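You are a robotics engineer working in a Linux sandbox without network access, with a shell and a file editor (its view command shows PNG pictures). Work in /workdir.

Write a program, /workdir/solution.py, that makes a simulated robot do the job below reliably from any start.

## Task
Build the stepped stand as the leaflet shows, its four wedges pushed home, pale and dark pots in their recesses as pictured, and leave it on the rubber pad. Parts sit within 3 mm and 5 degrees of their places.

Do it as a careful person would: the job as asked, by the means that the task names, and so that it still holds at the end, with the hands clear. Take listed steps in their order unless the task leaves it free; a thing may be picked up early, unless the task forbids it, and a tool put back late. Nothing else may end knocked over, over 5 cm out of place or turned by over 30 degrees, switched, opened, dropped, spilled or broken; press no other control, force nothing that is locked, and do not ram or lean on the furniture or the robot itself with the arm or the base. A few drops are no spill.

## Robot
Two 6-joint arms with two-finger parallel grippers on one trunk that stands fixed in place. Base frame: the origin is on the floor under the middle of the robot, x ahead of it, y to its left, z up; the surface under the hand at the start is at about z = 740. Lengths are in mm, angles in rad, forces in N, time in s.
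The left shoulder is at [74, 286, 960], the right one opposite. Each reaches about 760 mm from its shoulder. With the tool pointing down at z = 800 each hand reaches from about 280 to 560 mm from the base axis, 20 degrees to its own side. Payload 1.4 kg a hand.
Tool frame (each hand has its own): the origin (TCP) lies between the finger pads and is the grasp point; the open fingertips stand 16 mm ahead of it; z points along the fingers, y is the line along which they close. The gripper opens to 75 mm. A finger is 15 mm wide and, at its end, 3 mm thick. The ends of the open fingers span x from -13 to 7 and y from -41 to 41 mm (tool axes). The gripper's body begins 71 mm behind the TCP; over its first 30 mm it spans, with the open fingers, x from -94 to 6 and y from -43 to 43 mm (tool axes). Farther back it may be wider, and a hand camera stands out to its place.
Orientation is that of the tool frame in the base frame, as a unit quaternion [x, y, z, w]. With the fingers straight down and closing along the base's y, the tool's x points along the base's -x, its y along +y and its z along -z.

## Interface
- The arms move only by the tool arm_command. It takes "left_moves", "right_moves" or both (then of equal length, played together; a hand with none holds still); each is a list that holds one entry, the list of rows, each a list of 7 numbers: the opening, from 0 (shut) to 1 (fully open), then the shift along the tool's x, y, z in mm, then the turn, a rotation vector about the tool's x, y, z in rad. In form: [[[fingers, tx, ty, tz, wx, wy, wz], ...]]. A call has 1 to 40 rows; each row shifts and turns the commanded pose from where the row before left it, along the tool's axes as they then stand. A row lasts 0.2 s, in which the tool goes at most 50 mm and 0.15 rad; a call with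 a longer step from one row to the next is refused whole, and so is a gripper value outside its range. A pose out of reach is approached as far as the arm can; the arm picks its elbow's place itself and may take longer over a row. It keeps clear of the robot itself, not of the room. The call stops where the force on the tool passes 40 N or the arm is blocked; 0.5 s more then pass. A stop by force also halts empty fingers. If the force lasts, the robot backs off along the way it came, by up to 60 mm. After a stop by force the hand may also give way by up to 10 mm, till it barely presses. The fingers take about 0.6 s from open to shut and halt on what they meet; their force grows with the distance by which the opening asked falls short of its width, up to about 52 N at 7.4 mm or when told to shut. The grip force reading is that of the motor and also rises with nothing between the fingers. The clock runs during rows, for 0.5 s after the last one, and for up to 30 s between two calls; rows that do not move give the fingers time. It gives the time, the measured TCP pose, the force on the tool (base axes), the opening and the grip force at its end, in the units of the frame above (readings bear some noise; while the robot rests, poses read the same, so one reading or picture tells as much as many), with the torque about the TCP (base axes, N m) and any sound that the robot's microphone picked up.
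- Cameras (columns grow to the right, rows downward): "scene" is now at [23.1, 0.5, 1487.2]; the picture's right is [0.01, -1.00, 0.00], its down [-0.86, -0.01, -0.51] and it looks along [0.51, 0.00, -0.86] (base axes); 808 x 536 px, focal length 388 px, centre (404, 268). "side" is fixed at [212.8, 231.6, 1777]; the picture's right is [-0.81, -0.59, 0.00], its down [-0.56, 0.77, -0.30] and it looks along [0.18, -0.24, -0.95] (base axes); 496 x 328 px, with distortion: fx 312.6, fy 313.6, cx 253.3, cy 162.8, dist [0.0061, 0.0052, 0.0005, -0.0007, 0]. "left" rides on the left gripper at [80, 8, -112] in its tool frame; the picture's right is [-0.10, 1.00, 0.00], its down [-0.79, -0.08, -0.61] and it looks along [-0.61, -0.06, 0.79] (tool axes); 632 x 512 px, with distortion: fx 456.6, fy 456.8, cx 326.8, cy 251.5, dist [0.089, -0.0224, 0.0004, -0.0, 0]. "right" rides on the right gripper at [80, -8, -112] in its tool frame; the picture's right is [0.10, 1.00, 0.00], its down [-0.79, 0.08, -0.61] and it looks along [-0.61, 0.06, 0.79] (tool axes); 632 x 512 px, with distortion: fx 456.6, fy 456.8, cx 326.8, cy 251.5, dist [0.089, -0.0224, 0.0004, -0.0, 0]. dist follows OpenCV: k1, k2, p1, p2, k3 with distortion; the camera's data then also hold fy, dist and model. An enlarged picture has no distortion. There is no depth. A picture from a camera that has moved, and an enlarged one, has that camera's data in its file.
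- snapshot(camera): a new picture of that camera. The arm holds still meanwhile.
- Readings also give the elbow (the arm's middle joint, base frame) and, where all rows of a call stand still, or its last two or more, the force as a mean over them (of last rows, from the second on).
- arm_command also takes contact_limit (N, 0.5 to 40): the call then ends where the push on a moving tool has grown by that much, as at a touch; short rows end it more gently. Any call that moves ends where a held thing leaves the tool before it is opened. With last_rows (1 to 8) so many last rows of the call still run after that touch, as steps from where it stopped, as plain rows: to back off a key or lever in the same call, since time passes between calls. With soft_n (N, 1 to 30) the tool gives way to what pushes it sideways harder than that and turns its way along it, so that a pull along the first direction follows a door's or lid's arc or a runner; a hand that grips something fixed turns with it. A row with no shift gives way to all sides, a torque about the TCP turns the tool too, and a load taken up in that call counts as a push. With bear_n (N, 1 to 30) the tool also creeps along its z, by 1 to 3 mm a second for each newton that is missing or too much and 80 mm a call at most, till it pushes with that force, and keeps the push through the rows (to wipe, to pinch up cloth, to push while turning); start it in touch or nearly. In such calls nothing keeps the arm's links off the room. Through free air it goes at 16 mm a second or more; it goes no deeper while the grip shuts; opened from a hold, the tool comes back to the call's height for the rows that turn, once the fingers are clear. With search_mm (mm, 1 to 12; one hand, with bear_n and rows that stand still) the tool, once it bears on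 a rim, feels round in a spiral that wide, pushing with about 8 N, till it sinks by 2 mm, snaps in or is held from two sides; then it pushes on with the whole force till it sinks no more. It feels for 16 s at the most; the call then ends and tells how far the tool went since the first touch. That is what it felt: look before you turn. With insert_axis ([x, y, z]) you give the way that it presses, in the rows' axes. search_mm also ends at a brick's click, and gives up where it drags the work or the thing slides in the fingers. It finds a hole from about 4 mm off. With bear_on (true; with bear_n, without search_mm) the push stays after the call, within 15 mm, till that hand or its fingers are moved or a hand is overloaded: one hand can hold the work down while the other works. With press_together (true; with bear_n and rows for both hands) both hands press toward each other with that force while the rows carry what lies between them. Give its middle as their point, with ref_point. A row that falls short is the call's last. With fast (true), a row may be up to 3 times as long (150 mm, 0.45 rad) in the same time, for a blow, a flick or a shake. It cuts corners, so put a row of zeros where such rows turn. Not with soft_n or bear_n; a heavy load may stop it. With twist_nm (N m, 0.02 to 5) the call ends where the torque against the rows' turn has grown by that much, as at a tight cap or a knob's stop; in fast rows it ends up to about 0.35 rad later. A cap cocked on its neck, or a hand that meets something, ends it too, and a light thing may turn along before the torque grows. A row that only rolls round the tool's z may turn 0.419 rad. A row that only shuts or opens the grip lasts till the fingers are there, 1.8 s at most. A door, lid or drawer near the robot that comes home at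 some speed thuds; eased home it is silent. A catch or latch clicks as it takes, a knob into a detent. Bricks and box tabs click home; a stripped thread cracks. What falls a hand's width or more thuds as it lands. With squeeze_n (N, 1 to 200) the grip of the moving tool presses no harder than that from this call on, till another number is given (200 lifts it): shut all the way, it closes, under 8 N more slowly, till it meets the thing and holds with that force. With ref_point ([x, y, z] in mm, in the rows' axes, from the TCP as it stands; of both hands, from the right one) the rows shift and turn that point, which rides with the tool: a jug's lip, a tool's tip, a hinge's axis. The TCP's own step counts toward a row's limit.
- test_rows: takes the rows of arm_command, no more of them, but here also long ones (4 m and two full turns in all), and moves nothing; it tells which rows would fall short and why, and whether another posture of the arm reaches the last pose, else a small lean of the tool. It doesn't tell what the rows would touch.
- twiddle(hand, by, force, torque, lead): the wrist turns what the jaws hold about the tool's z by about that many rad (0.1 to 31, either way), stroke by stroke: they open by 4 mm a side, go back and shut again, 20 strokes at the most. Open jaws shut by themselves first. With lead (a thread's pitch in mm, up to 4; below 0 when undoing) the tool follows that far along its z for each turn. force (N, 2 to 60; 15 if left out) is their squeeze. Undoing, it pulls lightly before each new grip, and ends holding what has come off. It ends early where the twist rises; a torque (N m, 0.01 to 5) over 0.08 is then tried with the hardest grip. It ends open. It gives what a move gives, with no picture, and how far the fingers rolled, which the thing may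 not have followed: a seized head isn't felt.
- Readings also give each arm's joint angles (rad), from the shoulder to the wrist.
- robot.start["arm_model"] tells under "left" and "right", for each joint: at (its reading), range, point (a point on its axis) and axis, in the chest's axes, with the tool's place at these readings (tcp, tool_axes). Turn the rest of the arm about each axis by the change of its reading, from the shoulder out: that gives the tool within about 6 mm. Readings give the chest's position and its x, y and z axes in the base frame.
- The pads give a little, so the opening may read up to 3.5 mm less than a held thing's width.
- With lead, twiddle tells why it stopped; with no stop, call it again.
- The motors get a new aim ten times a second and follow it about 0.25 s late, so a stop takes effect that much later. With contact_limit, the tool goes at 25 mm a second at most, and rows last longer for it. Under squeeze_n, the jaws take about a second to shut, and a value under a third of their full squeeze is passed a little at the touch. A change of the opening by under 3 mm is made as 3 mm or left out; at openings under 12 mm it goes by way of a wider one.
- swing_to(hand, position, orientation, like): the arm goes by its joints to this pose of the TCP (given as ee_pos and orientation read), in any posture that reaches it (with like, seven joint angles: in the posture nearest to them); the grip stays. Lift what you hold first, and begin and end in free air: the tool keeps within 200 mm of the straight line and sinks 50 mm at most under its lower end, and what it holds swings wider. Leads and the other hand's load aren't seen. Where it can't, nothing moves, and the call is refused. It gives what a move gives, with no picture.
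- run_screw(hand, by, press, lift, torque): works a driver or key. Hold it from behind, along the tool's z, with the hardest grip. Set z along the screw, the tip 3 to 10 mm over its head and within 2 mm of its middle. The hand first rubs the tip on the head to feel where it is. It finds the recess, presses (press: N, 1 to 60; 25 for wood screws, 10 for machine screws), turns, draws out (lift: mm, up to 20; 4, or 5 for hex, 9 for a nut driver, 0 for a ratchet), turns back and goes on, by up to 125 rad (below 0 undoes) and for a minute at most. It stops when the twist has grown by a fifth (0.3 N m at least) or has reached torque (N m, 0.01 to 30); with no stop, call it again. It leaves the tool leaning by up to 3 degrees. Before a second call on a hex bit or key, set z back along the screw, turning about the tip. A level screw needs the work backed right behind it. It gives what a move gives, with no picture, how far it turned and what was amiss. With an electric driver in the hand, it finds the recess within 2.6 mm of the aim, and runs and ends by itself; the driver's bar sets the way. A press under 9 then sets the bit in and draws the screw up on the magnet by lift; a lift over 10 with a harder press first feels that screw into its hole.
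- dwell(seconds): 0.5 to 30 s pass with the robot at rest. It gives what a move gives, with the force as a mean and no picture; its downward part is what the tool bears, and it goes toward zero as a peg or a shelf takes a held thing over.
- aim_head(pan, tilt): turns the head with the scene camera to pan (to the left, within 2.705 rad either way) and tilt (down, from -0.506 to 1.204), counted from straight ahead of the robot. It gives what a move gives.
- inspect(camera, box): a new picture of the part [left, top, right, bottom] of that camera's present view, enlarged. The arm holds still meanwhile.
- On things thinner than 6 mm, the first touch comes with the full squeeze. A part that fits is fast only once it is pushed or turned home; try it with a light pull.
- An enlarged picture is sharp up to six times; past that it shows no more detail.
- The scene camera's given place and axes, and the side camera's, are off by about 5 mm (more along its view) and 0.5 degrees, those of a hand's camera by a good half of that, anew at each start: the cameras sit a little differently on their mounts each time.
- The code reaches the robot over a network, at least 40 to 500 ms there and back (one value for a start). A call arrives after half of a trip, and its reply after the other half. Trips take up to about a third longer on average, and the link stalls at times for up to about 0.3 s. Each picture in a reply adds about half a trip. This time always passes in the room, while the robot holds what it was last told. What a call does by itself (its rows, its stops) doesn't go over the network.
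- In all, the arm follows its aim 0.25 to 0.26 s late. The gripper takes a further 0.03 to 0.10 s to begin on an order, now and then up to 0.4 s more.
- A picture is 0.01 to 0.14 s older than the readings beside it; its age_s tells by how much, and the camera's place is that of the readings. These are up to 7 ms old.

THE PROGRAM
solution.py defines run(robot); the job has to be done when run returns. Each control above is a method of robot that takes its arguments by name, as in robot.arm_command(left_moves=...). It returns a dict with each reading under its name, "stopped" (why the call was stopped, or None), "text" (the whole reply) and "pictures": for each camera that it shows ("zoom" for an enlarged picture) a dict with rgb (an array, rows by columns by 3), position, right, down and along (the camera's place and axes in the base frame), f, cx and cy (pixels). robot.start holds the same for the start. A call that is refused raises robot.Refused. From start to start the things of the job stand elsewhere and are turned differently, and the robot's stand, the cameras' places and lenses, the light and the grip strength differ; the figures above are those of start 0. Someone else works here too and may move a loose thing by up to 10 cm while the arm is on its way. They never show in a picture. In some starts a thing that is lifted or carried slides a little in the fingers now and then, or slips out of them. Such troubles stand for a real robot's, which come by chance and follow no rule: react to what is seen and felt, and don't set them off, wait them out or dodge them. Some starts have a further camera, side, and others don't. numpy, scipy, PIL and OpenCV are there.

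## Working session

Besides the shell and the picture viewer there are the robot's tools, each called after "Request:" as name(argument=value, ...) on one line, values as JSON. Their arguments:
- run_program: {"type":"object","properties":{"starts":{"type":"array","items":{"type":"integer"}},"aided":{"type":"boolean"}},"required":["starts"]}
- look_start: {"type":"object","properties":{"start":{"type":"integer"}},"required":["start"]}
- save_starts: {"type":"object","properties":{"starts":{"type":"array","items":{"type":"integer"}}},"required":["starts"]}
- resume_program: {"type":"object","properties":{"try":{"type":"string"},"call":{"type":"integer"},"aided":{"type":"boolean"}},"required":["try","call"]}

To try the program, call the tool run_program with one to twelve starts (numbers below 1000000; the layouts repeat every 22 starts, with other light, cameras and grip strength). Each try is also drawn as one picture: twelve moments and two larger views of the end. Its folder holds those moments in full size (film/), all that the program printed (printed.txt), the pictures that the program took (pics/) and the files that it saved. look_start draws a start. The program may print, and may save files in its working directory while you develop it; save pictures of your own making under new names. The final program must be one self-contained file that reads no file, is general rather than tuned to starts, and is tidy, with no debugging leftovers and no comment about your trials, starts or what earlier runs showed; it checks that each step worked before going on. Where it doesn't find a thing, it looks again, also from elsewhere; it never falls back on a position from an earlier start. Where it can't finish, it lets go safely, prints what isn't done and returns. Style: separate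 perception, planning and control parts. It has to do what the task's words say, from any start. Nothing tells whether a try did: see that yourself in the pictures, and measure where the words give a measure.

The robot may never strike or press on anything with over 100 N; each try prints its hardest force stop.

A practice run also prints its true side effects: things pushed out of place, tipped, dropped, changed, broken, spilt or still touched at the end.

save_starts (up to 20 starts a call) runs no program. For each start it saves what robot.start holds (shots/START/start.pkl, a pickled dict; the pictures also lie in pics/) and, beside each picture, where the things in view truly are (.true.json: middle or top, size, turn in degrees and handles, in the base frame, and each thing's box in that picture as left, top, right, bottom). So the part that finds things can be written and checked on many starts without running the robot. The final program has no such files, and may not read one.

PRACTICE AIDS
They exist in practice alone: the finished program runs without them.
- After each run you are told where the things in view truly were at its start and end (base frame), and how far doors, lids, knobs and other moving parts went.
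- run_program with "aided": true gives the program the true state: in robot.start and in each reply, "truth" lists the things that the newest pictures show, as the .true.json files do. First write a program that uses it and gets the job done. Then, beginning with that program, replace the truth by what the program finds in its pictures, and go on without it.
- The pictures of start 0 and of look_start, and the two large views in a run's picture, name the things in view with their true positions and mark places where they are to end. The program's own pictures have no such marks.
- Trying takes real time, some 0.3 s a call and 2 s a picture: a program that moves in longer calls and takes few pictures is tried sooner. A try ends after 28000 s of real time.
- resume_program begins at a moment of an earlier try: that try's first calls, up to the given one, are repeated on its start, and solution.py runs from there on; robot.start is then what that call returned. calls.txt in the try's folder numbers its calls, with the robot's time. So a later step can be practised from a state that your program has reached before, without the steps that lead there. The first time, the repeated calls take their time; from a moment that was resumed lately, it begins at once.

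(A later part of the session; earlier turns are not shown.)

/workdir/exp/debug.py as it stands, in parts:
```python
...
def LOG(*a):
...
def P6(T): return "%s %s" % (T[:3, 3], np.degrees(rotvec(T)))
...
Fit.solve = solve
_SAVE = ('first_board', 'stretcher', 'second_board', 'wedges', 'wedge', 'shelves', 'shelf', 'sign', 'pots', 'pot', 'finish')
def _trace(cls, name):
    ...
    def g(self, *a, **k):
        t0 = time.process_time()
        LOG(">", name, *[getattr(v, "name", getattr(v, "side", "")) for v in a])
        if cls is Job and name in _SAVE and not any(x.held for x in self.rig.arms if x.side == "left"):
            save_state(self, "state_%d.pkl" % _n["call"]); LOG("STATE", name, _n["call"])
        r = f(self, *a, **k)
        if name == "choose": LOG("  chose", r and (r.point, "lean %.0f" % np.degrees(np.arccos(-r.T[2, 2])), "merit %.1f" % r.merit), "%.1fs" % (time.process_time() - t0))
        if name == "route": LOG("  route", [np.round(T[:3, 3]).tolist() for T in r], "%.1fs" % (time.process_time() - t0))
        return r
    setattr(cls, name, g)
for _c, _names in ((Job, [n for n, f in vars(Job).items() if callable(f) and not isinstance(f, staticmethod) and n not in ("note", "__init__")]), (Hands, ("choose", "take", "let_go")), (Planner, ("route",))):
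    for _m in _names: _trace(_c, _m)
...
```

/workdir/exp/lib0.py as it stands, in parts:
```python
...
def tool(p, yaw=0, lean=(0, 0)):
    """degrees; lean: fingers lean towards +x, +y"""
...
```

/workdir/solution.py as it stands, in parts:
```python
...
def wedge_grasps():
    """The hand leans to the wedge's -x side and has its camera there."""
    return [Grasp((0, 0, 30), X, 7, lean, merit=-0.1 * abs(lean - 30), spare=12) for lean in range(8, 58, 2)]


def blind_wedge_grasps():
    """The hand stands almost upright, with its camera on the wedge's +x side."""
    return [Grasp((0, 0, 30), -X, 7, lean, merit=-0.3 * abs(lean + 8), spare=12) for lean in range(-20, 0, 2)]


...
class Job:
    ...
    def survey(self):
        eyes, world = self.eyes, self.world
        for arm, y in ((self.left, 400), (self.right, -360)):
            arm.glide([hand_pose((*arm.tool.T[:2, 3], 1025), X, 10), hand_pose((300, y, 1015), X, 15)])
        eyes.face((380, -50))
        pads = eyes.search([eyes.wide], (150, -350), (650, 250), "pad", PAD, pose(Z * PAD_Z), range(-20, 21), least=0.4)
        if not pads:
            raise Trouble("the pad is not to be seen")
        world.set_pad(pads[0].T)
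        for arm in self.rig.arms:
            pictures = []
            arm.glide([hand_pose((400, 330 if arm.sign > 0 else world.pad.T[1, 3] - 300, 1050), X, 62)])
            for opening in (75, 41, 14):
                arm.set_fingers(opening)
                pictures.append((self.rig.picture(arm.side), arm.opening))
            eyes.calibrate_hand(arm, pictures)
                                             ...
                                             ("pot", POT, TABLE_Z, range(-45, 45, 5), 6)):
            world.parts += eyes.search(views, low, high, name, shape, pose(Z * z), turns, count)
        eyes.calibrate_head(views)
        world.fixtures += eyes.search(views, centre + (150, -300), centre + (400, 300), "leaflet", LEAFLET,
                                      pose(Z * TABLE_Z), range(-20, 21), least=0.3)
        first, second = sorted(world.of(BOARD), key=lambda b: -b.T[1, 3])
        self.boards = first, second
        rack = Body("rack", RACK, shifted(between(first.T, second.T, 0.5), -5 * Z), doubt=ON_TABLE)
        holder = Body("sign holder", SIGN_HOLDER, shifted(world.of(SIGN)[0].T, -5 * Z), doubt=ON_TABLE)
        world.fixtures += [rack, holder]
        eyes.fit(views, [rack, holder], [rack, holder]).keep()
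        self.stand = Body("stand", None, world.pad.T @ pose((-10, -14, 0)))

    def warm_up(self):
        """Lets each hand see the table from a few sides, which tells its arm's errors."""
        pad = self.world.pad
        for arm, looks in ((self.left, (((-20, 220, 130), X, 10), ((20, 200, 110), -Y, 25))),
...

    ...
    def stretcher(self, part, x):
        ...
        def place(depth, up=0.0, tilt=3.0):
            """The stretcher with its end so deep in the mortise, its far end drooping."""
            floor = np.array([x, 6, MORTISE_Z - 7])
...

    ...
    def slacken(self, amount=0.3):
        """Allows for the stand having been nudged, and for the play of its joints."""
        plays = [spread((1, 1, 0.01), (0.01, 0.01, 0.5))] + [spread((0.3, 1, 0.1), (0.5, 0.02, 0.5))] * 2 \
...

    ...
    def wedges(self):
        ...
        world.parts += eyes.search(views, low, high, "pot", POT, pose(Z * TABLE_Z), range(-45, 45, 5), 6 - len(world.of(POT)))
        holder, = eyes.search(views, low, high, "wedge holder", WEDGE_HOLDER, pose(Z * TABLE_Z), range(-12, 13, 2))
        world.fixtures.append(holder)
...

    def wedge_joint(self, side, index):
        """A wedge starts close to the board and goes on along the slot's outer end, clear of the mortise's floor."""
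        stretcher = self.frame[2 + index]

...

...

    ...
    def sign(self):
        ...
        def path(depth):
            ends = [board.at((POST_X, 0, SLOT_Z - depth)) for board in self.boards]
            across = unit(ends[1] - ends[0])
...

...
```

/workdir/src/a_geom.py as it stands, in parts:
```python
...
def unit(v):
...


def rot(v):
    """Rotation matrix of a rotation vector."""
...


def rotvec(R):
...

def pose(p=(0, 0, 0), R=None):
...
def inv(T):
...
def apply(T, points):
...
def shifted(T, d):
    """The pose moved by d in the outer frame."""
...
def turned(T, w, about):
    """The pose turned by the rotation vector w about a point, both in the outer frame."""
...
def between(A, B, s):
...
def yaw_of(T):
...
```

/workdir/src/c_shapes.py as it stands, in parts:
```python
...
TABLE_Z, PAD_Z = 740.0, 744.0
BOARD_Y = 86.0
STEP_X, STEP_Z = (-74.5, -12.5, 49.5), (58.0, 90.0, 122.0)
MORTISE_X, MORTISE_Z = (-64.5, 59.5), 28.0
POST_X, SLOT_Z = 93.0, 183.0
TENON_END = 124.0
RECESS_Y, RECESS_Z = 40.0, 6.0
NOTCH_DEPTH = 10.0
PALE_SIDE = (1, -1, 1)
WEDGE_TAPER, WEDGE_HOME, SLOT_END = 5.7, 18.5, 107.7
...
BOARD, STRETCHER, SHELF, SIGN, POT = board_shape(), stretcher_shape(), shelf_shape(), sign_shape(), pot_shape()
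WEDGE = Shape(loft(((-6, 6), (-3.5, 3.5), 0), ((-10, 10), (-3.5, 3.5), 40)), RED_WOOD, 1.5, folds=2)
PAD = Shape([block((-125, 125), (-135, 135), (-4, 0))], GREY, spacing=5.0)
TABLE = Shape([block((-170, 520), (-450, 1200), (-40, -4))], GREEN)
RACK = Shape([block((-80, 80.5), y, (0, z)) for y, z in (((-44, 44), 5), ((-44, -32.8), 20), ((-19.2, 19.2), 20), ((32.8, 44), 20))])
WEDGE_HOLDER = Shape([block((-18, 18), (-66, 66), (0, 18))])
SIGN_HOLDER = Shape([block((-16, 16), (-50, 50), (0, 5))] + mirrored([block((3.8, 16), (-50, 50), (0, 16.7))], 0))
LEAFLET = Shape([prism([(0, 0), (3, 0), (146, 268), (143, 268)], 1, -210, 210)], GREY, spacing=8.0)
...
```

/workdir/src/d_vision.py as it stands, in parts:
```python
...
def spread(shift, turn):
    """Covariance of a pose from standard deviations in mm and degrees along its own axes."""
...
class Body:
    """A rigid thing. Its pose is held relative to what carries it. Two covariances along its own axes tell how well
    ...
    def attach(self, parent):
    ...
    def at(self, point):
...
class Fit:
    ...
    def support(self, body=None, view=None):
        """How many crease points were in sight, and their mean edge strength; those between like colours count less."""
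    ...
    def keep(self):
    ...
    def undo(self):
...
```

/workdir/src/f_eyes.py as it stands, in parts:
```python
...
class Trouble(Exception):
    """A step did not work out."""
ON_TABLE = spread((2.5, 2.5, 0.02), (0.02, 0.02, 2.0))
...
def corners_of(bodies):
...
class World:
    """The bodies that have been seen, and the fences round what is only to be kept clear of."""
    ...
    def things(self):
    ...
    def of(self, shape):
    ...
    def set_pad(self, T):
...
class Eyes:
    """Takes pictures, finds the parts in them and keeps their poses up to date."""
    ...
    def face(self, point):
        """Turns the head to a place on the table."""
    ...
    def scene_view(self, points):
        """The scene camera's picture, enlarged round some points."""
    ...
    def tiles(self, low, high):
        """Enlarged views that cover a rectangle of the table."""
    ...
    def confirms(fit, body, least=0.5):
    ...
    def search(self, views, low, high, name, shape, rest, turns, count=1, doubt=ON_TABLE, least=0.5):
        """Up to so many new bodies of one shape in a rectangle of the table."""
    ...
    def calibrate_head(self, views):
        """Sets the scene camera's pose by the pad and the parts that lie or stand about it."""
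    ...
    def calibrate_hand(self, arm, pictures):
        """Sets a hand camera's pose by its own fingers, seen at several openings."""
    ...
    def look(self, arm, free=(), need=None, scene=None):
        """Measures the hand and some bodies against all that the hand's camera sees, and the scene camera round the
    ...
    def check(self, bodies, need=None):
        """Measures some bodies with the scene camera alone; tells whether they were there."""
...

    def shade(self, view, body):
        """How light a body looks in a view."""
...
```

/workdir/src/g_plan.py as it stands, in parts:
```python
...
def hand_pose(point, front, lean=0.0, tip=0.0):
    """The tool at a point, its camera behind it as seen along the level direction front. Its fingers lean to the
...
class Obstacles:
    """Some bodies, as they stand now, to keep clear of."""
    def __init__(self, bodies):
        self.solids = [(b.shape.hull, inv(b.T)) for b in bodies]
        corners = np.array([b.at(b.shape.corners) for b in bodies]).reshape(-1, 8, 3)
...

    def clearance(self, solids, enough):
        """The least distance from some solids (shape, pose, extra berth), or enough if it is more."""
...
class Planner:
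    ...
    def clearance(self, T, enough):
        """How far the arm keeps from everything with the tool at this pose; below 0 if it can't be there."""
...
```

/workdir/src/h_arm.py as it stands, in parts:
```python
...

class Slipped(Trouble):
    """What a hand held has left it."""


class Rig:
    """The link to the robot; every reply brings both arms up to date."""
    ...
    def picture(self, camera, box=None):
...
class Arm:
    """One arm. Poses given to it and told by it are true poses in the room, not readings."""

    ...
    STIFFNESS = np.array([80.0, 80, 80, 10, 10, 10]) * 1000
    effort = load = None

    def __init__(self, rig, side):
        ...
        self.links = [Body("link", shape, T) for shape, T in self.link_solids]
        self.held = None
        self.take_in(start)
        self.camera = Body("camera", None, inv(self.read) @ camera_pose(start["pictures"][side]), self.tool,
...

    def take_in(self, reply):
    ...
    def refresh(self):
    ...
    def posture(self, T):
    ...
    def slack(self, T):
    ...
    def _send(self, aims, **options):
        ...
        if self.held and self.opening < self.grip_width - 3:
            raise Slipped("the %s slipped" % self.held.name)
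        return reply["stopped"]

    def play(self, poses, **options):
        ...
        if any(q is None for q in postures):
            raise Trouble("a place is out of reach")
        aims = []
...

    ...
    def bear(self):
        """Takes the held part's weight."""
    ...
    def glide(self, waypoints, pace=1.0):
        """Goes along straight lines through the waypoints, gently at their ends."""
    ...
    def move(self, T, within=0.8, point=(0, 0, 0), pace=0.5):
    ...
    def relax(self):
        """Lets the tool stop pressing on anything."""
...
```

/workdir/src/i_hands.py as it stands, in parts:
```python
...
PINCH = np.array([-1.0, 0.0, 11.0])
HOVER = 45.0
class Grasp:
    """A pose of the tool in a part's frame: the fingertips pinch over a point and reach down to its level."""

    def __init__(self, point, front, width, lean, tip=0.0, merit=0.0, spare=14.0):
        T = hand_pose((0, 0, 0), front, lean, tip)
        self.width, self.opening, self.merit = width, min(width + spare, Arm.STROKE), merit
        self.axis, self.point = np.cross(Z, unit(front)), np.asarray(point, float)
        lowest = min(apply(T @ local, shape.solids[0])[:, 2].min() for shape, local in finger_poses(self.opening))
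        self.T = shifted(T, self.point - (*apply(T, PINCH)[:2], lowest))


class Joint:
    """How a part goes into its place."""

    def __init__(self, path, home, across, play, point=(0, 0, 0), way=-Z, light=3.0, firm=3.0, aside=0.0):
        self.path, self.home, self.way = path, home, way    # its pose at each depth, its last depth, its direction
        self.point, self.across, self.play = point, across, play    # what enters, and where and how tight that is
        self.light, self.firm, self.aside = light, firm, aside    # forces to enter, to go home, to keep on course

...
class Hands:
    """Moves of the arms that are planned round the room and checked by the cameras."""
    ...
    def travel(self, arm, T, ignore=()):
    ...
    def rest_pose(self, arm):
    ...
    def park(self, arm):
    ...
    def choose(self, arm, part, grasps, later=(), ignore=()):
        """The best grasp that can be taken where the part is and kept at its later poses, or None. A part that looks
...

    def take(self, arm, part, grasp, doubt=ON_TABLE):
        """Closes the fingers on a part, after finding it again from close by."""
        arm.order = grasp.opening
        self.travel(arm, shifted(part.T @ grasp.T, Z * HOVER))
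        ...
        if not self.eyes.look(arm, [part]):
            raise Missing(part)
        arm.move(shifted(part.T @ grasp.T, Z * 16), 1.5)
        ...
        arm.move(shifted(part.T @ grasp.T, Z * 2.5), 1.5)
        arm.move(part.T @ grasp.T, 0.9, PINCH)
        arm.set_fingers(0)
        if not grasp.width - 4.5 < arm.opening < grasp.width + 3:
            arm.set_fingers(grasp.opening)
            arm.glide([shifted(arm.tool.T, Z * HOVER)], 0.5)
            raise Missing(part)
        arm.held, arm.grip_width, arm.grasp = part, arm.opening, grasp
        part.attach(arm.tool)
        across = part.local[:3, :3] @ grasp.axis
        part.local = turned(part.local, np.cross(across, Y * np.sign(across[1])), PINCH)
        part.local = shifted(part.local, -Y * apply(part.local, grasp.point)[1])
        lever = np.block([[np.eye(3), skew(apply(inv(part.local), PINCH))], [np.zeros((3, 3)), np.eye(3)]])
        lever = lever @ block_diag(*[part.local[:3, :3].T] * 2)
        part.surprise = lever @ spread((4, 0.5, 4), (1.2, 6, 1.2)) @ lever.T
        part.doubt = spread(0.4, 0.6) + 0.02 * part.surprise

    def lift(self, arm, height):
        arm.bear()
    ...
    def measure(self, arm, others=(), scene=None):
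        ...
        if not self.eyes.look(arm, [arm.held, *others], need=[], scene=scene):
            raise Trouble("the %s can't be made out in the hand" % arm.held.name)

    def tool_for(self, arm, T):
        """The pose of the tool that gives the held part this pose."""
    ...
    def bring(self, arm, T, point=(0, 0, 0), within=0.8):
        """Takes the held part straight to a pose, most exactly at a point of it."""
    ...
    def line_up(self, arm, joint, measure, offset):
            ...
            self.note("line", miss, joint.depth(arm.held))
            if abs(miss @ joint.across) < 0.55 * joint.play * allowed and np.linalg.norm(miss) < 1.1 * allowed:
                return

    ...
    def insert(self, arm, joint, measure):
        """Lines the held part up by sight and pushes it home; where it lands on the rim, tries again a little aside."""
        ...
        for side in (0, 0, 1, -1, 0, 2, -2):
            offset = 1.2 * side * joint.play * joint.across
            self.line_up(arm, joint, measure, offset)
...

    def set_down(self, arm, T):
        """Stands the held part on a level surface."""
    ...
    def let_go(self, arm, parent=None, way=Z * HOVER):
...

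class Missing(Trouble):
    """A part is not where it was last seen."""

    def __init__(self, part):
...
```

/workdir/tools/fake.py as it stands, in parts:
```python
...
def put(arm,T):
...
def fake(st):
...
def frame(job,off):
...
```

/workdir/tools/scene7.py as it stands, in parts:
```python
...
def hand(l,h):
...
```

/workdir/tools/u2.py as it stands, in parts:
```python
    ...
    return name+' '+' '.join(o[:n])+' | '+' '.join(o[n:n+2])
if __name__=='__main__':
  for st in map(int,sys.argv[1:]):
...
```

View /tmp/a.png

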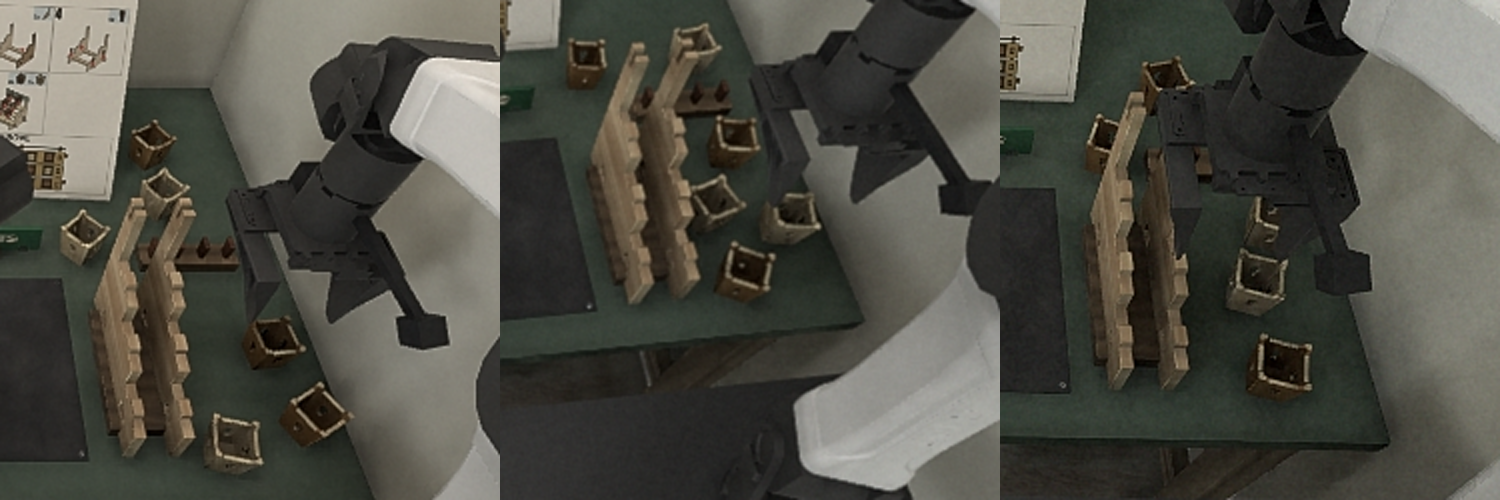

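```bash
cd /workdir && cp -r src /tmp/src_034 && python3 - <<'E'
p='src/g_plan.py'; s=open(p).read()
s=s.replace("self.solids = [(b.shape.hull, inv(b.T)) for b in bodies]","self.solids = [(b.shape, inv(b.T)) for b in bodies]")
open(p,'w').write(s)

p='src/h_arm.py'; s=open(p).read()
s=s.replace('''class Slipped(Trouble):
    """What a hand held has left it."""
''','''class Lost(Trouble):
    """A part is not where it was, on the table or in a hand."""

    def __init__(self, part):
        super().__init__("the %s went astray" % part.name)
        self.part = part
''')
s=s.replace('''raise Slipped("the %s slipped" % self.held.name)''','raise Lost(self.held)')
s=s.replace('''    effort = load = None
''','')
s=s.replace("        self.held = None\n        self.take_in(start)","        self.held = self.grasp = self.grip_width = self.effort = self.load = None\n        self.take_in(start)")
open(p,'w').write(s)

p='src/i_hands.py'; s=open(p).read()
s=s[:s.index('\n\nclass Missing(Trouble):')]
s=s.replace('Missing(part)','Lost(part)')
s=s.replace('''    def __init__(self, point, front, width, lean, tip=0.0, merit=0.0, spare=14.0):
        T = hand_pose((0, 0, 0), front, lean, tip)
        self.width, self.opening, self.merit = width, min(width + spare, Arm.STROKE), merit
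        self.axis, self.point = np.cross(Z, unit(front)), np.asarray(point, float)
''','''    def __init__(self, point, front, width, lean, tip=0.0, merit=0.0, spare=14.0, flush=False):
        T = hand_pose((0, 0, 0), front, lean, tip)
        self.width, self.opening, self.merit = width, min(width + spare, Arm.STROKE), merit
        self.axis, self.point = T[:3, 1] if flush else np.cross(Z, unit(front)), np.asarray(point, float)
''')
s=s.replace('''    def __init__(self, path, home, across, play, point=(0, 0, 0), way=-Z, light=3.0, firm=3.0, aside=0.0):
        self.path, self.home, self.way = path, home, way    # its pose at each depth, its last depth, its direction
        self.point, self.across, self.play = point, across, play    # what enters, and where and how tight that is
''','''    def __init__(self, path, home, across, play, point=(0, 0, 0), way=-Z, light=3.0, firm=3.0, aside=0.0):
        self.path, self.home, self.way = path, home, way    # its pose at each depth, its last depth, its direction
        self.point, self.across, self.play = point, across, play    # what enters, the tight way, play that and the other way
''')
s=s.replace('''            if abs(miss @ joint.across) < 0.55 * joint.play * allowed and np.linalg.norm(miss) < 1.1 * allowed:
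''','''            if (np.abs([miss @ joint.across, np.linalg.norm(miss)]) < 0.55 * allowed * np.array(joint.play)).all():
''')
s=s.replace("offset = 1.2 * side * joint.play * joint.across","offset = 1.2 * side * joint.play[0] * joint.across")
s=s.replace('''    def take(self, arm, part, grasp, doubt=ON_TABLE):
        """Closes the fingers on a part, after finding it again from close by."""
        arm.order = grasp.opening''','''    def approach(self, arm, part, grasp, doubt):
        """Sets the open fingers to a grasp, finding the part again from close by."""
        arm.order = grasp.opening''')
s=s.replace('''        arm.move(part.T @ grasp.T, 0.9, PINCH)
        arm.set_fingers(0)
''','''        arm.move(part.T @ grasp.T, 0.9, PINCH)

    def rake(self, arm, part, grasp, T):
        """Draws a flat part over the table to a pose, with the fingertips behind it."""
        self.approach(arm, part, grasp, ON_TABLE)
        arm.glide([T @ grasp.T], 0.25)
        part.T = shifted(T, T[:3, 0] * 5)
        arm.glide([shifted(arm.tool.T, T[:3, 0] * 8), shifted(arm.tool.T, T[:3, 0] * 8 + Z * HOVER)], 0.5)
        part.doubt = 2 * ON_TABLE
        if not self.eyes.look(arm, [part]):
            raise Lost(part)

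    def take(self, arm, part, grasp, doubt=ON_TABLE):
        """Closes the fingers on a part."""
        self.approach(arm, part, grasp, doubt)
        arm.set_fingers(0)
''')
s=s.replace('''            raise Trouble("the %s can't be made out in the hand" % arm.held.name)''','''            raise Trouble("the %s can't be made out in the hand" % arm.held.name)''')
open(p,'w').write(s)
E
cat > src/j_job.py <<'E'


# ---------------------------------------------------------------- the job

def board_grasps():
    return [Grasp((x, 0, 88), X, 12, lean, merit=-0.15 * abs(lean - 30) - 0.2 * abs(x - 28), spare=18)
            for x in (18, 28, 38) for lean in range(15, 60, 5)]


def stretcher_grasps():
    return [Grasp((0, y, -4.5), -Y, 32, lean, tip, merit=-0.15 * abs(lean - 30) - 0.1 * abs(y) - 1.5 * abs(tip))
            for y in (0, 15, 30) for lean in range(15, 50, 5) for tip in (0, 3, 6, 9)]


def wedge_grasps():
    """The hand leans to the wedge's -x side and has its camera there."""
    return [Grasp((0, 0, 30), X, 7, lean, merit=-0.1 * abs(lean - 30), spare=12) for lean in range(8, 58, 2)]


def blind_wedge_grasps():
    """The hand stands almost upright, with its camera on the wedge's +x side."""
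    return [Grasp((0, 0, 30), -X, 7, lean, merit=-0.3 * abs(lean + 8), spare=12) for lean in range(-20, 0, 2)]


def shelf_grasps():
    return [Grasp((0, y, 1.5), -Y, 58, lean, tip, merit=-0.15 * abs(lean - 25) - 0.1 * abs(y - 35) - 1.5 * abs(tip))
            for y in (10, 35) for lean in range(15, 50, 5) for tip in (0, 3, 6)]


def sign_grasps(side):
    return [Grasp((0, side * y, 27), -side * Y, 6, lean, side * tip, spare=16,
                  merit=-0.15 * abs(lean - 30) - 0.05 * abs(y - 20) - 1.5 * abs(tip))
            for y in (0, 20, 40, 60) for lean in range(15, 65, 5) for tip in (0, 3, 6, 9)]


def pot_grasps():
    """Round the whole pot or, where there is no room for that, by one wall."""
    return [Grasp((0, 0, 34), X, 46, lean, merit=-0.15 * abs(lean - 25) - 0.4 * (18 - spare), spare=spare)
            for lean in range(5, 70, 5) for spare in (18, 12)] \
        + [Grasp((2, side * 20.6, 39), X, 4, lean, side * -6.2, -16 - 0.15 * abs(lean - 20), 12, flush=True)
           for lean in range(5, 40, 5) for side in (1, -1)]


def rakes(shape):
    """The open fingertips behind a flat part, just over the table."""
    height = shape.high[2] - shape.low[2]
    return [Grasp((shape.high[0] + 10 + height * math.tan(math.radians(lean)), 0, shape.low[2] + 3), X, 60, lean,
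                  merit=-0.2 * lean) for lean in range(20, 70, 5)]


def resting_poses(shape):
    """How a part may lie on the table, and the turns about the vertical that tell those poses apart."""
    turns = range(-180 // len(shape.symmetries), 180 // len(shape.symmetries), 5 if shape is POT else 2)
    return [(pose(Z * (TABLE_Z - shape.low[2])), turns)]


class Job:
    def __init__(self, robot):
        self.rig, self.world = Rig(robot), World()
        self.eyes = Eyes(self.rig, self.world)
        self.hands = Hands(self.rig, self.world, self.eyes)
        self.left, self.right = self.rig.arms
        self.used = []

    # -- finding things

    def survey(self):
        eyes, world = self.eyes, self.world
        for arm, y in ((self.left, 400), (self.right, -360)):
            arm.glide([hand_pose((*arm.tool.T[:2, 3], 1025), X, 10), hand_pose((300, y, 1015), X, 15)])
        eyes.face((380, -50))
        pads = eyes.search([eyes.wide], (150, -350), (650, 250), "pad", PAD, pose(Z * PAD_Z), range(-20, 21), least=0.4)
        if not pads:
            raise Trouble("the pad is not to be seen")
        world.set_pad(pads[0].T)
        for arm in self.rig.arms:
            pictures = []
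            arm.glide([hand_pose((400, 330 if arm.sign > 0 else world.pad.T[1, 3] - 300, 1050), X, 62)])
            for opening in (75, 41, 14):
                arm.set_fingers(opening)
                pictures.append((self.rig.picture(arm.side), arm.opening))
            eyes.calibrate_hand(arm, pictures)
            arm.glide([self.hands.rest_pose(arm)])
        centre = world.pad.T[:2, 3]
        eyes.face(centre)
        low, high = centre + (-170, -450), centre + (340, 450)
        views = [eyes.wide] + eyes.tiles(low, high)
        eyes.calibrate_head(views)
        near, half = range(-12, 13, 2), range(-90, 90, 2)
        for name, shape, z, turns, count in (("board", BOARD, 745, near, 2), ("shelf", SHELF, TABLE_Z, half, 3),
                                             ("stretcher", STRETCHER, TABLE_Z + 6, half, 2), ("sign", SIGN, 745, near, 1),
                                             ("pot", POT, TABLE_Z, range(-45, 45, 5), 6)):
            world.parts += eyes.search(views, low, high, name, shape, pose(Z * z), turns, count)
        eyes.calibrate_head(views)
        world.fixtures += eyes.search(views, centre + (150, -300), centre + (400, 300), "leaflet", LEAFLET,
                                      pose(Z * TABLE_Z), range(-20, 21), least=0.3)
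        first, second = sorted(world.of(BOARD), key=lambda b: -b.T[1, 3])
        self.boards = first, second
        rack = Body("rack", RACK, shifted(between(first.T, second.T, 0.5), -5 * Z), doubt=ON_TABLE)
        holder = Body("sign holder", SIGN_HOLDER, shifted(world.of(SIGN)[0].T, -5 * Z), doubt=ON_TABLE)
        world.fixtures += [rack, holder]
        eyes.fit(views, [rack, holder], [rack, holder]).keep()
        self.stand = Body("stand", None, world.pad.T @ pose((-10, -14, 0)))

    def warm_up(self):
        """Lets each hand see the table from a few sides, which tells its arm's errors."""
        pad = self.world.pad
        for arm, looks in ((self.left, (((-20, 220, 130), X, 10), ((20, 200, 110), -Y, 25))),
                           (self.right, (((0, -130, 250), X, 15), ((0, -80, 200), X, 30)))):
            for point, front, lean in looks:
                self.hands.travel(arm, hand_pose(pad.at(point), front, lean))
                self.eyes.look(arm)
            if arm is self.left:
                self.hands.park(arm)

    def loose(self, *shapes):
        return [b for shape in shapes for b in self.world.of(shape) if b not in self.used]

    def review(self, *shapes):
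        """Makes sure that loose parts of some kinds have stayed where they were."""
        parts = self.loose(*shapes)
        if parts:
            view = self.eyes.scene_view(corners_of(parts))
            for part in parts:
                if self.eyes.misses(view, part):
                    self.find(part)

    def find(self, part):
        """Searches for a part round where it was, then all over the table; tells whether it was found."""
        eyes, world, centre = self.eyes, self.world, self.world.pad.T[:2, 3]
        table = centre + (-180, -450), centre + (450, 480)
        world.parts.remove(part)
        found = []
        for reach in (130 + part.shape.high.max(), 1000):
            low, high = np.clip([part.T[:2, 3] - reach, part.T[:2, 3] + reach], *table)
            views = eyes.tiles(low, high)
            for rest, turns in resting_poses(part.shape):
                found = found or eyes.search(views, low, high, part.name, part.shape, rest, turns)
            if found:
                part.T, part.doubt = found[0].T, found[0].doubt
                break
        world.parts.append(part)
        self.note("find", part.name, bool(found), P6(part.T))
        return bool(found)

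    def attempt(self, step, *arguments):
        """Does a step, and does it again after finding a part that went astray."""
        for _ in range(4):
            try:
                return step(*arguments)
            except Lost as lost:
                self.note("LOST", lost.part.name, P6(lost.part.T), TRUE(lost.part.name))
                self.recover(lost.part)
        raise Trouble("parts keep going astray")

    def recover(self, part):
        for arm in self.rig.arms:
            if arm.held is part:
                self.hands.forget(arm)
            if not arm.held:
                self.hands.park(arm)
        if not self.find(part):
            raise Trouble("the %s is not to be found" % part.name)

    # -- getting hold of parts

    def fetch(self, arm, part, grasps, later, ignore=(), doubt=ON_TABLE):
        """Picks a part up with a grasp that suits its later poses; where there is none, moves it to where there is."""
        hands = self.hands
        for _ in range(3):
            grasp = hands.choose(arm, part, grasps, later, ignore)
            if grasp:
                hands.take(arm, part, grasp, doubt)
                return hands.lift(arm, 25)
            if part.shape in (STRETCHER, SHELF):
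                self.draw_near(arm, part, grasps, later)
            else:
                self.pass_on(arm, part, grasps, later, ignore, doubt)
        raise Trouble("the %s can't be taken" % part.name)

    def draw_near(self, arm, part, grasps, later):
        """Rakes a flat part to where the hand can span it."""
        hands, start = self.hands, part.T
        if start[0, 0] < 0:
            start = start @ part.shape.symmetries[1]
        for way in range(20, 200, 10):
            part.T = start @ pose(-X * way)
            goal = start @ pose(-X * (way + 22))
            fits = hands.choose(arm, part, grasps, later)
            part.T = start
            rake = fits and hands.choose(arm, part, rakes(part.shape), [shifted(goal, 3 * Z)])
            if rake:
                return hands.rake(arm, part, rake, goal)
        raise Trouble("the %s is out of reach" % part.name)

    def spots(self, part, taker):
        """Where a part may be set down for a new grip."""
        if part.shape is WEDGE:
            spots = [self.frame[2 + index].T @ pose((0, y, 6), rot(Z * math.radians(turn)))
                     for index, y, turn in ((1, 0, 0), (0, 0, 90), (0, 40, -30), (0, 0, 0))]
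            return spots[taker is self.right:]
        others = Obstacles([b for b in self.world.things() if b is not part and b.shape is not TABLE])
        spots = [self.world.pad.T @ pose((x, y, TABLE_Z - PAD_Z)) for x in range(-100, 240, 30) for y in range(-370, -160, 30)]
        spots = [T for T in spots if others.clearance([(part.shape, T, 0)], 22) >= 22]
        return sorted(spots, key=lambda T: np.linalg.norm(T[:3, 3] - part.T[:3, 3]))

    def pass_on(self, taker, part, grasps, later, ignore, doubt):
        """Sets a part down where a hand can take it the way it is needed."""
        hands, giver, start = self.hands, self.right, part.T
        hands.park(giver)
        for spot in self.spots(part, taker):
            part.T = spot
            second = hands.choose(taker, part, grasps, later, ignore)
            part.T = start
            first = second and hands.choose(giver, part, wedge_grasps() if part.shape is WEDGE else grasps,
                                            [shifted(spot, 2 * Z)], ignore)
            if first:
                break
        else:
            raise Trouble("the %s can't be brought to its place" % part.name)
        hands.take(giver, part, first, doubt)
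        hands.lift(giver, 25)
        hands.set_down(giver, spot)
        if taker is not giver:
            hands.park(giver)

    # -- the frame

    def stand_board(self, arm, board, T):
        hands = self.hands
        hands.take(arm, board, hands.choose(arm, board, board_grasps(), [T]), spread((2, 1, 0.1), (2, 0.1, 0.5)))
        hands.lift(arm, 30)
        hands.travel(arm, hands.tool_for(arm, shifted(T, Z * 14)))
        hands.measure(arm, scene=board.at(BOARD.corners))
        hands.bring(arm, shifted(T, Z * 3))
        arm.load = None
        arm.glide([hands.tool_for(arm, shifted(T, -Z * 3))], 0.1)

    def first_board(self):
        self.stand_board(self.right, self.boards[0], self.stand.T @ pose(-Y * BOARD_Y))

    def stretcher(self, x):
        hands, arm, board = self.hands, self.left, self.boards[0]
        tip = -Y * TENON_END

        def place(depth, up=1.2, tilt=3.0):
            """The stretcher with its end so deep in the mortise, its far end drooping."""
            floor = np.array([x, 6, MORTISE_Z - 7])
            return board.T @ pose(floor + Z * up, rot(X * -math.radians(tilt))) @ pose((0, TENON_END - depth, 6))

        def measure():
            board.doubt, board.surprise = spread(0.3, 0.15), spread(1.5, 0.7)
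            hands.measure(arm, [board], corners_of([board, part]))

        part = min(self.loose(STRETCHER), key=lambda b: b.T[0, 3])
        self.fetch(arm, part, stretcher_grasps(), [place(-20, 0), place(44, 0)])
        hands.travel(arm, hands.tool_for(arm, place(-20, 4)))
        hands.insert(arm, Joint(place, 16, Z, (1.1, 2.4), tip, -board.T[:3, 1]), measure)
        arm.glide([hands.tool_for(arm, place(47, 0.3))], 0.15)
        self.note("home", apply(inv(board.T), part.at(tip)), arm.force)
        arm.glide([hands.tool_for(arm, place(47, 0, 5.8))], 0.15)
        measure()
        self.note("lowered", apply(inv(board.T), part.at(tip)), arm.force)
        hands.let_go(arm)
        self.used.append(part)

    def second_board(self):
        hands, left, right = self.hands, self.left, self.right
        first, second = self.boards
        stretchers = sorted(self.world.of(STRETCHER), key=lambda b: b.T[0, 3])
        upright = spread((1, 1, 0.2), (1.5, 0.1, 0.5))
        hands.let_go(right)
        hands.park(left)
        self.stand_board(right, second, self.stand.T @ pose(Y * (TENON_END + 15)))
        hands.let_go(right)
        hands.take(right, first, hands.choose(right, first, board_grasps()), upright)
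        hands.take(left, second, hands.choose(left, second, board_grasps(), [self.stand.T @ pose(Y * BOARD_Y)]), upright)
        for part in stretchers:
            part.doubt = spread(1, (1, 0.5, 1))
        self.eyes.check(stretchers)
        start = first.T
        for tilt in (4, 8):
            T = turned(start, start[:3, 0] * math.radians(tilt), apply(start, -6 * Y))
            right.glide([hands.tool_for(right, shifted(T, -4 * Z))], 0.15)
            for part in stretchers:
                part.doubt = spread((1, 2, 3), (2, 0.5, 0.7))
            hands.measure(right, stretchers, corners_of(stretchers))
            self.note("tilt", np.degrees(rotvec(first.T)), first.T[:3, 3], *[p.at(Y * TENON_END) for p in stretchers],
                      *[np.degrees(rotvec(inv(first.T) @ p.T)) for p in stretchers])

        def place(depth):
            a, b = (p.at(Y * TENON_END) for p in stretchers)
            along = unit(b - a)
            out = unit(np.cross(Z, along))
            R = np.array([along, out, np.cross(along, out)]).T
            return pose((a + b) / 2, R) @ pose((-np.mean(MORTISE_X), 6 - depth, -MORTISE_Z))

        def measure():
            for part in stretchers:
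                part.doubt, part.surprise = spread(0.3, 0.1), spread(1.5, 0.5)
            hands.measure(left, stretchers, corners_of(stretchers + [second]))

        left.bear()
        hands.insert(left, Joint(place, 14, Z, (1.1, 2.4), (np.mean(MORTISE_X), 0, MORTISE_Z), -place(0)[:3, 1]), measure)
        left.glide([hands.tool_for(left, place(24))], 0.15)
        right.glide([hands.tool_for(right, shifted(start, -4 * Z))], 0.15)
        for beyond in (3, 7, 10):
            left.glide([hands.tool_for(left, start @ pose((0, 2 * BOARD_Y - beyond, 1.5)))], 0.15)
            self.note("home", P6(inv(first.T) @ second.T), left.force)
        middle = between(first.T, second.T, 0.5)
        hands.let_go(left)
        hands.let_go(right)
        hands.park(left)
        hands.park(right)
        self.frame = [first, second, *stretchers]
        self.stand.T = pose((*middle[:2, 3], PAD_Z), rot(Z * yaw_of(middle)))
        places = [-Y * BOARD_Y, Y * BOARD_Y] + [(x, 0, MORTISE_Z - 1) for x in MORTISE_X]
        for part, place in zip(self.frame, places):
            part.parent, part.local = self.stand, pose(place)
        self.watch(2.0)
        self.watch(0.5)

    def slacken(self, amount=0.3):
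        """Allows for the stand having been nudged, and for the play of its joints."""
        plays = [spread((1, 1, 0.01), (0.01, 0.01, 0.5))] + [spread((0.3, 1, 0.1), (0.5, 0.02, 0.5))] * 2 \
            + [spread((0.4, 1, 0.1), (0.02, 1, 0.3))] * 2
        for body, play in zip([self.stand, *self.frame], plays):
            body.doubt, body.surprise = amount ** 2 * play, 9 * play
        return [self.stand, *self.frame]

    def watch(self, amount=1.0):
        free = self.slacken(amount)
        fit = self.eyes.fit([self.eyes.scene_view(corners_of(self.frame))], self.frame, free)
        fit.keep()
        for part in free:
            self.note(part.name, P6(part.local), fit.support(part))

    # -- the wedges

    def find_wedges(self):
        eyes, world = self.eyes, self.world
        centre = world.pad.T[:2, 3]
        low, high = centre + (-170, -450), centre + (380, -120)
        self.review(POT)
        views = eyes.tiles(low, high)
        world.parts += eyes.search(views, low, high, "pot", POT, pose(Z * TABLE_Z), range(-45, 45, 5), 6 - len(world.of(POT)))
        holder, = eyes.search(views, low, high, "wedge holder", WEDGE_HOLDER, pose(Z * TABLE_Z), range(-12, 13, 2))
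        world.fixtures.append(holder)
        wedges = [Body("wedge", WEDGE, holder.T @ pose((0, y, 5)), doubt=spread((1, 0.5, 0.05), 1)) for y in (51, 17, -17, -51)]
        world.parts += wedges
        eyes.check(wedges)

    def wedge_joint(self, side, index):
        """A wedge starts close to the board and goes on along the slot's outer end, clear of the mortise's floor."""
        stretcher = self.frame[2 + index]

        def path(depth):
            tilt = np.interp(depth, (10, 16), (4.7, WEDGE_TAPER))
            out = SLOT_END - 6 - max(depth, 0) * math.tan(math.radians(tilt + WEDGE_TAPER)) - np.interp(depth, (3, 8), (2.2, 0))
            R = rot(X * -side * math.radians(tilt)) @ np.array([-side * Y, side * X, Z]).T
            return stretcher.T @ pose((0, side * out, 6 - depth), R)

        return Joint(path, WEDGE_HOME, stretcher.T[:3, 0], (0.7, 2.2), light=9, firm=13, aside=1.5 * side * stretcher.T[:3, 1])

    def wedge(self, side, index):
        hands, joint = self.hands, self.wedge_joint(side, index)
        arm = self.left if side > 0 else self.right
        self.review(POT)
        part = max(self.loose(WEDGE), key=lambda b: b.T[1, 3])
        self.fetch(arm, part, blind_wedge_grasps() if (side, index) == (-1, 1) else wedge_grasps(),
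                   [joint.path(-10), joint.path(WEDGE_HOME)], self.world.of(WEDGE_HOLDER) + [self.frame[2 + index]],
                   spread((1, 1, 0.1), 1.5))
        hands.travel(arm, hands.tool_for(arm, joint.path(-14)))
        hands.insert(arm, joint, lambda: hands.measure(arm, self.slacken(), apply(joint.path(0), 2 * WEDGE.corners)))
        self.note("seated", P6(inv(self.frame[2 + index].T) @ part.T))
        hands.let_go(arm, self.stand, Z * 25 + Y * side * 10)
        self.used.append(part)
        hands.park(arm)

    # -- shelves, sign and pots

    def bridge(self, x, z):
        """The pose midway between the same point of both boards."""
        ends = [board.at((x, 0, z)) for board in self.boards]
        across = unit(ends[1] - ends[0])
        ahead = unit(np.cross(across, Z))
        return pose(np.mean(ends, 0), np.array([ahead, across, np.cross(ahead, across)]).T)

    def leave(self, arm, joint):
        """Lets a part go in its place and makes sure that it sits there."""
        part, goal = arm.held, joint.path(joint.home)
        self.hands.let_go(arm, self.stand)
        part.T, part.doubt = goal, spread(1, 0.7)
        seen = self.eyes.look(arm, [part], scene=corners_of([part]))
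        self.note("left", part.name, seen, P6(inv(goal) @ part.T))
        self.used.append(part)

    def shelf(self, level):
        hands, arm = self.hands, self.left
        self.review(SHELF)
        part = min(self.loose(SHELF), key=lambda b: b.T[0, 3])
        joint = Joint(lambda depth: self.bridge(STEP_X[level], STEP_Z[level] + 10 - depth), 10, self.stand.T[:3, 1], (0.9, 3.0))
        hover = joint.path(-10) @ pose(-6 * X)
        self.fetch(arm, part, shelf_grasps(), [hover, joint.path(10)])
        hands.travel(arm, hands.tool_for(arm, hover))
        hands.insert(arm, joint, lambda: hands.measure(arm, self.slacken()[:3], corners_of([part])))
        self.leave(arm, joint)

    def sign(self):
        hands, part = self.hands, self.world.of(SIGN)[0]

        def path(depth):
            return self.bridge(POST_X, SLOT_Z + NOTCH_DEPTH - NOTCH_DEPTH - depth)

        def measure():
            hands.measure(arm, self.slacken()[:3], corners_of([part]))

        for arm in self.rig.arms:
            hands.park(arm)
        later = [path(-34), path(NOTCH_DEPTH)]
        arm = self.left if hands.choose(self.left, part, sign_grasps(1), later) else self.right
        self.fetch(arm, part, sign_grasps(arm.sign), later, doubt=spread((1, 3, 0.1), (0.1, 2, 0.5)))
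        hands.travel(arm, hands.tool_for(arm, path(-34)))
        hands.insert(arm, Joint(lambda depth: path(depth - 22), 16, self.stand.T[:3, 0], (1.5, 4), light=0, firm=0), measure)
        joint = Joint(path, NOTCH_DEPTH, self.stand.T[:3, 1], (1.0, 3))
        hands.insert(arm, joint, measure)
        self.leave(arm, joint)
        hands.park(arm)

    def sort_pots(self):
        self.review(POT)
        pots = self.world.of(POT)
        view = self.eyes.scene_view(corners_of(pots))
        pots.sort(key=lambda part: self.eyes.shade(view, part))
        self.note("shades", *[self.eyes.shade(view, part) for part in pots])
        self.pale = pots[3:]

    def pot(self, level, side):
        hands, arm = self.hands, self.right
        shelf = sorted(self.world.of(SHELF), key=lambda b: b.T[2, 3])[level]
        joint = Joint(lambda depth: shelf.T @ pose((0, side * RECESS_Y, 10 - depth)), 4, self.stand.T[:3, 1], (1.6, 2.4),
                      light=1, firm=1)
        later = [joint.path(-10), joint.path(4)]
        hands.park(arm)
        self.review(POT)

        def ease(part):
            grasp = hands.choose(arm, part, pot_grasps(), later)
            if grasp:
                return grasp.merit
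            return -50 if hands.choose(arm, part, pot_grasps()) else -100

        part = max((b for b in self.loose(POT) if (b in self.pale) == (PALE_SIDE[level] == side)), key=ease)
        self.fetch(arm, part, pot_grasps(), later)
        hands.travel(arm, hands.tool_for(arm, joint.path(-12) @ pose(-4 * X)))
        hands.insert(arm, joint, lambda: hands.measure(arm, self.slacken()[:1]))
        self.leave(arm, joint)

    def note(self, *values):
        pass

    def steps(self):
        return [(self.survey,), (self.warm_up,), (self.first_board,)] \
            + [(self.stretcher, x) for x in MORTISE_X[::-1]] + [(self.second_board,), (self.find_wedges,)] \
            + [(self.wedge, side, index) for index in (0, 1) for side in (-1, 1)] \
            + [(self.shelf, level) for level in range(3)] + [(self.sign,), (self.sort_pots,)] \
            + [(self.pot, level, side) for level in range(3) for side in (1, -1)]

    def run(self, first=0):
        for self.done, step in list(enumerate(self.steps()))[first:]:
            self.attempt(*step)
        self.hands.park(self.right)


def run(robot):
    Job(robot).run()
E
python3 - <<'E'
p='/workdir/src/i_hands.py'; s=open(p).read()
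s=s.rstrip('\n')+'''

    def forget(self, arm):
        """Gives up a part that has left the hand."""
        part, arm.held = arm.held, None
        part.attach(None)
        arm.relax()
        arm.set_fingers(arm.grasp.opening)
        arm.glide([shifted(arm.tool.T, Z * 20)], 0.5)
        part.T = pose((*part.T[:2, 3], TABLE_Z - part.shape.low[2]), rot(Z * yaw_of(part.T)))
'''
open(p,'w').write(s)
p='/workdir/src/f_eyes.py'; s=open(p).read()
s=s.replace('''    def shade(self, view, body):''','''    def misses(self, view, body):
        """Whether a view has a clear sight of a body's place and doesn't show it there."""
        doubt, body.doubt = body.doubt, 0.5 * ON_TABLE
        fit = self.fit([view], [body], [body])
        fit.undo()
        body.doubt = doubt
        return fit.support(body)[0] >= 25 and not self.confirms(fit, body)

    def shade(self, view, body):''')
open(p,'w').write(s)
p='/workdir/src/j_job.py'; s=open(p).read()
s=s.replace("SLOT_Z + NOTCH_DEPTH - NOTCH_DEPTH - depth","SLOT_Z - depth")
open(p,'w').write(s)
p='/workdir/exp/debug.py'; s=open(p).read()
s=s.replace("_SAVE = ('first_board', 'stretcher', 'second_board', 'wedges', 'wedge', 'shelves', 'shelf', 'sign', 'pots', 'pot', 'finish')","_SAVE = ('attempt',)")
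s=s.replace('''LOG("STATE", name, _n["call"])''','''LOG("STATE", a[0].__name__, *a[1:], "step", self.done)''')
s=s.replace('''not in ("note", "__init__")''','''not in ("note", "__init__", "bridge", "slacken", "loose", "steps")''')
open(p,'w').write(s)
E
cat > tools/dry.py <<'E'
"""Plans the whole job on a layout without physics or pictures."""
from fake import *
import traceback
TRUE=lambda w:''
LOGS=[]
def play(self,poses,**k):
    if any(self.posture(T) is None for T in poses): raise Trouble('a place is out of reach')
    sl=min(self.slack(T) for T in poses)
    if sl<0.02: LOGS.append('slack %.2f %s'%(sl,self.side))
    put(self,poses[-1]); self.opening=self.opening if self.held else self.order; self.refresh()
Arm.play=play
def set_fingers(self,w):
    self.order=w; self.opening=w if w else self._w; self.refresh()
Arm.set_fingers=set_fingers
_take=Hands.take
def take(self,arm,part,g,*a): arm._w=g.width; LOGS.append('%s%s%.0f/%.0f'%(arm.side[0],part.name[:2],np.degrees(np.arccos(-g.T[2,2])),g.merit)); _take(self,arm,part,g,*a)
Hands.take=take
_rake=Hands.rake
def rake(self,arm,part,g,T): LOGS.append('RAKE%.0f/%.0f'%(np.linalg.norm(T[:3,3]-part.T[:3,3]),np.degrees(np.arccos(-g.T[2,2])))); _rake(self,arm,part,g,T)
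Hands.rake=rake
Hands.insert=lambda self,arm,j,m:(self.bring(arm,j.path(-5)),self.bring(arm,j.path(j.home)))
Eyes.look=Eyes.check=lambda *a,**k:True
Job.review=Job.watch=Job.find_wedges=Job.survey=lambda *a:None
def dry(st,seed=None):
    job=fake(st); w=job.world; rng=np.random.default_rng(seed or 0); LOGS.clear()
    for a in job.rig.arms: a.order=a.opening
    job.boards=sorted(w.of(BOARD),key=lambda b:-b.T[1,3]); job.stand=Body('stand',None,w.pad.T@pose((-10,-14,0)))
    pots=[]
    for b in w.of(POT):
        w.parts.remove(b)
        if seed is None and all(np.linalg.norm(b.T[:3,3]-o.T[:3,3])>65 for o in pots): pots.append(b)
    while len(pots)<6:
        T=w.pad.T@pose((rng.uniform(-134,325),rng.uniform(-414,-156),-4),rot(Z*rng.uniform(-.8,.8)))
        if np.linalg.norm(T[:2,3]-(74,-286))<655 and all(np.linalg.norm(T[:3,3]-o.T[:3,3])>75 for o in pots) and Obstacles([b for b in w.things()+w.fences if b.shape is not TABLE]).clearance([(POT,T,0)],9)>(3 if T[1,3]-w.pad.T[1,3]<-390 else 8): pots.append(Body('pot',POT,T))
    w.parts+=pots; job.pale=[pots[i] for i in rng.permutation(6)[:3]]; job.sort_pots=lambda:None
    t=time.time()
    try: job.run(); res='ok'
    except Exception as e: res='FAIL step %d %s %r'%(job.done,traceback.extract_tb(e.__traceback__)[-1].name,e)
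    print(st,seed,np.round(w.pad.T[:2,3]),'%.0fs'%(time.time()-t),res,' '.join(LOGS) if '-v' in sys.argv or res!='ok' else ' '.join(l for l in LOGS if l[0] in 'Rs' or l[1:3]=='po'),flush=True)
    return job
if __name__=='__main__':
    for a in sys.argv[1:]:
        if a!='-v': dry(*map(int,a.split(':')))
E
cd tools && (python3 dry.py 0 1 2 3 4 5 6 7 8 9 > /tmp/d1 2>&1 & python3 dry.py 10 11 12 13 14 15 16 17 18 19 > /tmp/d2 2>&1; wait; cat /tmp/d1 /tmp/d2 | cut -c1-260)
```

```text
0 None [415.   0.] 44s ok RAKE42/35 rpo25/-0 rpo25/-0 rpo25/-0 rpo25/-0 rpo30/-1 rpo30/-1
1 None [415. -50.] 46s FAIL step 20 pass_on Trouble("the pot can't be brought to its place") rbo35/-1 lst30/-0 RAKE42/35 lst31/-9 rbo35/-1 rbo35/-1 lbo35/-1 rwe38/-1 rwe30/-0 lwe56/-3 rwe30/-0 rwe8/-0 rwe30/-0 lwe56/-3 lsh25/-0 lsh25/-0 lsh30/-3 lsi60/-6 rpo20
2 None [415. -50.] 48s ok RAKE42/35 rpo25/-0 rpo25/-0 rpo25/-0 rpo45/-3 rpo50/-4 rpo35/-2
3 None [ 315. -100.] 4s FAIL step 4 draw_near Trouble('the stretcher is out of reach') rbo30/-2 lst30/-0
4 None [415.   0.] 44s ok RAKE42/35 rpo25/-0 rpo25/-0 rpo25/-0 rpo10/-2 rpo45/-3 rpo60/-5
5 None [365. -50.] 36s ok rpo25/-0 rpo25/-0 rpo25/-0 rpo30/-1 rpo50/-4 rpo15/-2
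6 None [365.   0.] 32s ok rpo25/-0 rpo25/-0 rpo10/-2 rpo25/-0 rpo25/-0 rpo40/-2
7 None [415.   0.] 44s ok RAKE42/35 rpo25/-0 rpo15/-2 rpo35/-2 rpo25/-0 rpo25/-0 rpo40/-2
8 None [415.   0.] 43s ok RAKE42/35 rpo25/-0 rpo25/-0 rpo25/-0 rpo35/-2 rpo35/-2 rpo40/-2
9 None [365. -50.] 36s ok rpo25/-0 rpo25/-0 rpo25/-0 rpo25/-0 rpo45/-3 rpo40/-2
10 None [415. -50.] 49s ok RAKE52/40 rpo35/-2 rpo25/-0 rpo25/-0 rpo50/-4 rpo50/-4 rpo55/-4
11 None [415.   0.] 46s ok RAKE52/35 rpo25/-0 rpo25/-0 rpo50/-4 rpo25/-0 rpo50/-4 rpo35/-18
12 None [415. -50.] 47s ok RAKE42/35 rpo35/-2 rpo25/-0 rpo25/-0 rpo40/-2 rpo35/-18 rpo55/-4
13 None [ 365. -100.] 39s ok rpo25/-0 rpo25/-0 rpo25/-0 rpo25/-0 rpo35/-2 rpo30/-1
14 None [ 415. -100.] 47s FAIL step 20 pass_on Trouble("the pot can't be brought to its place") rbo35/-1 lst30/-4 RAKE42/40 lst35/-10 rbo35/-1 rbo35/-1 lbo35/-1 rwe38/-1 rwe30/-0 lwe56/-3 rwe30/-0 rwe8/-0 rwe30/-0 lwe56/-3 lsh25/-0 lsh25/-0 lsh35/-8 lsi60/-11 
15 None [315.   0.] 13s FAIL step 11 draw_near Trouble('the shelf is out of reach') rbo30/-2 lst30/-0 lst35/-5 rbo30/-2 rbo35/-1 lbo45/-4 rwe38/-1 rwe30/-0 lwe38/-1 rwe8/-0 rwe30/-0 lwe56/-3
16 None [415.   0.] 50s ok rpo25/-0 rpo25/-0 rpo25/-0 rpo25/-0 rpo35/-18 rpo45/-3
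17 None [365. -50.] 44s FAIL step 21 pass_on Trouble("the pot can't be brought to its place") rbo35/-1 lst30/-0 lst35/-1 rbo35/-1 rbo35/-1 lbo35/-1 rwe38/-1 rwe30/-0 lwe56/-3 rwe2/-2 rwe30/-0 lwe56/-3 lsh25/-0 lsh25/-0 lsh20/-1 lsi50/-3 rpo25/-0 rpo25/-0 rpo40
18 None [415.   0.] 46s ok RAKE42/35 rpo25/-0 rpo25/-0 rpo25/-0 rpo40/-2 rpo35/-18 rpo20/-1
19 None [365. -50.] 35s ok rpo25/-0 rpo25/-0 rpo30/-1 rpo25/-0 rpo40/-2 rpo15/-2
```

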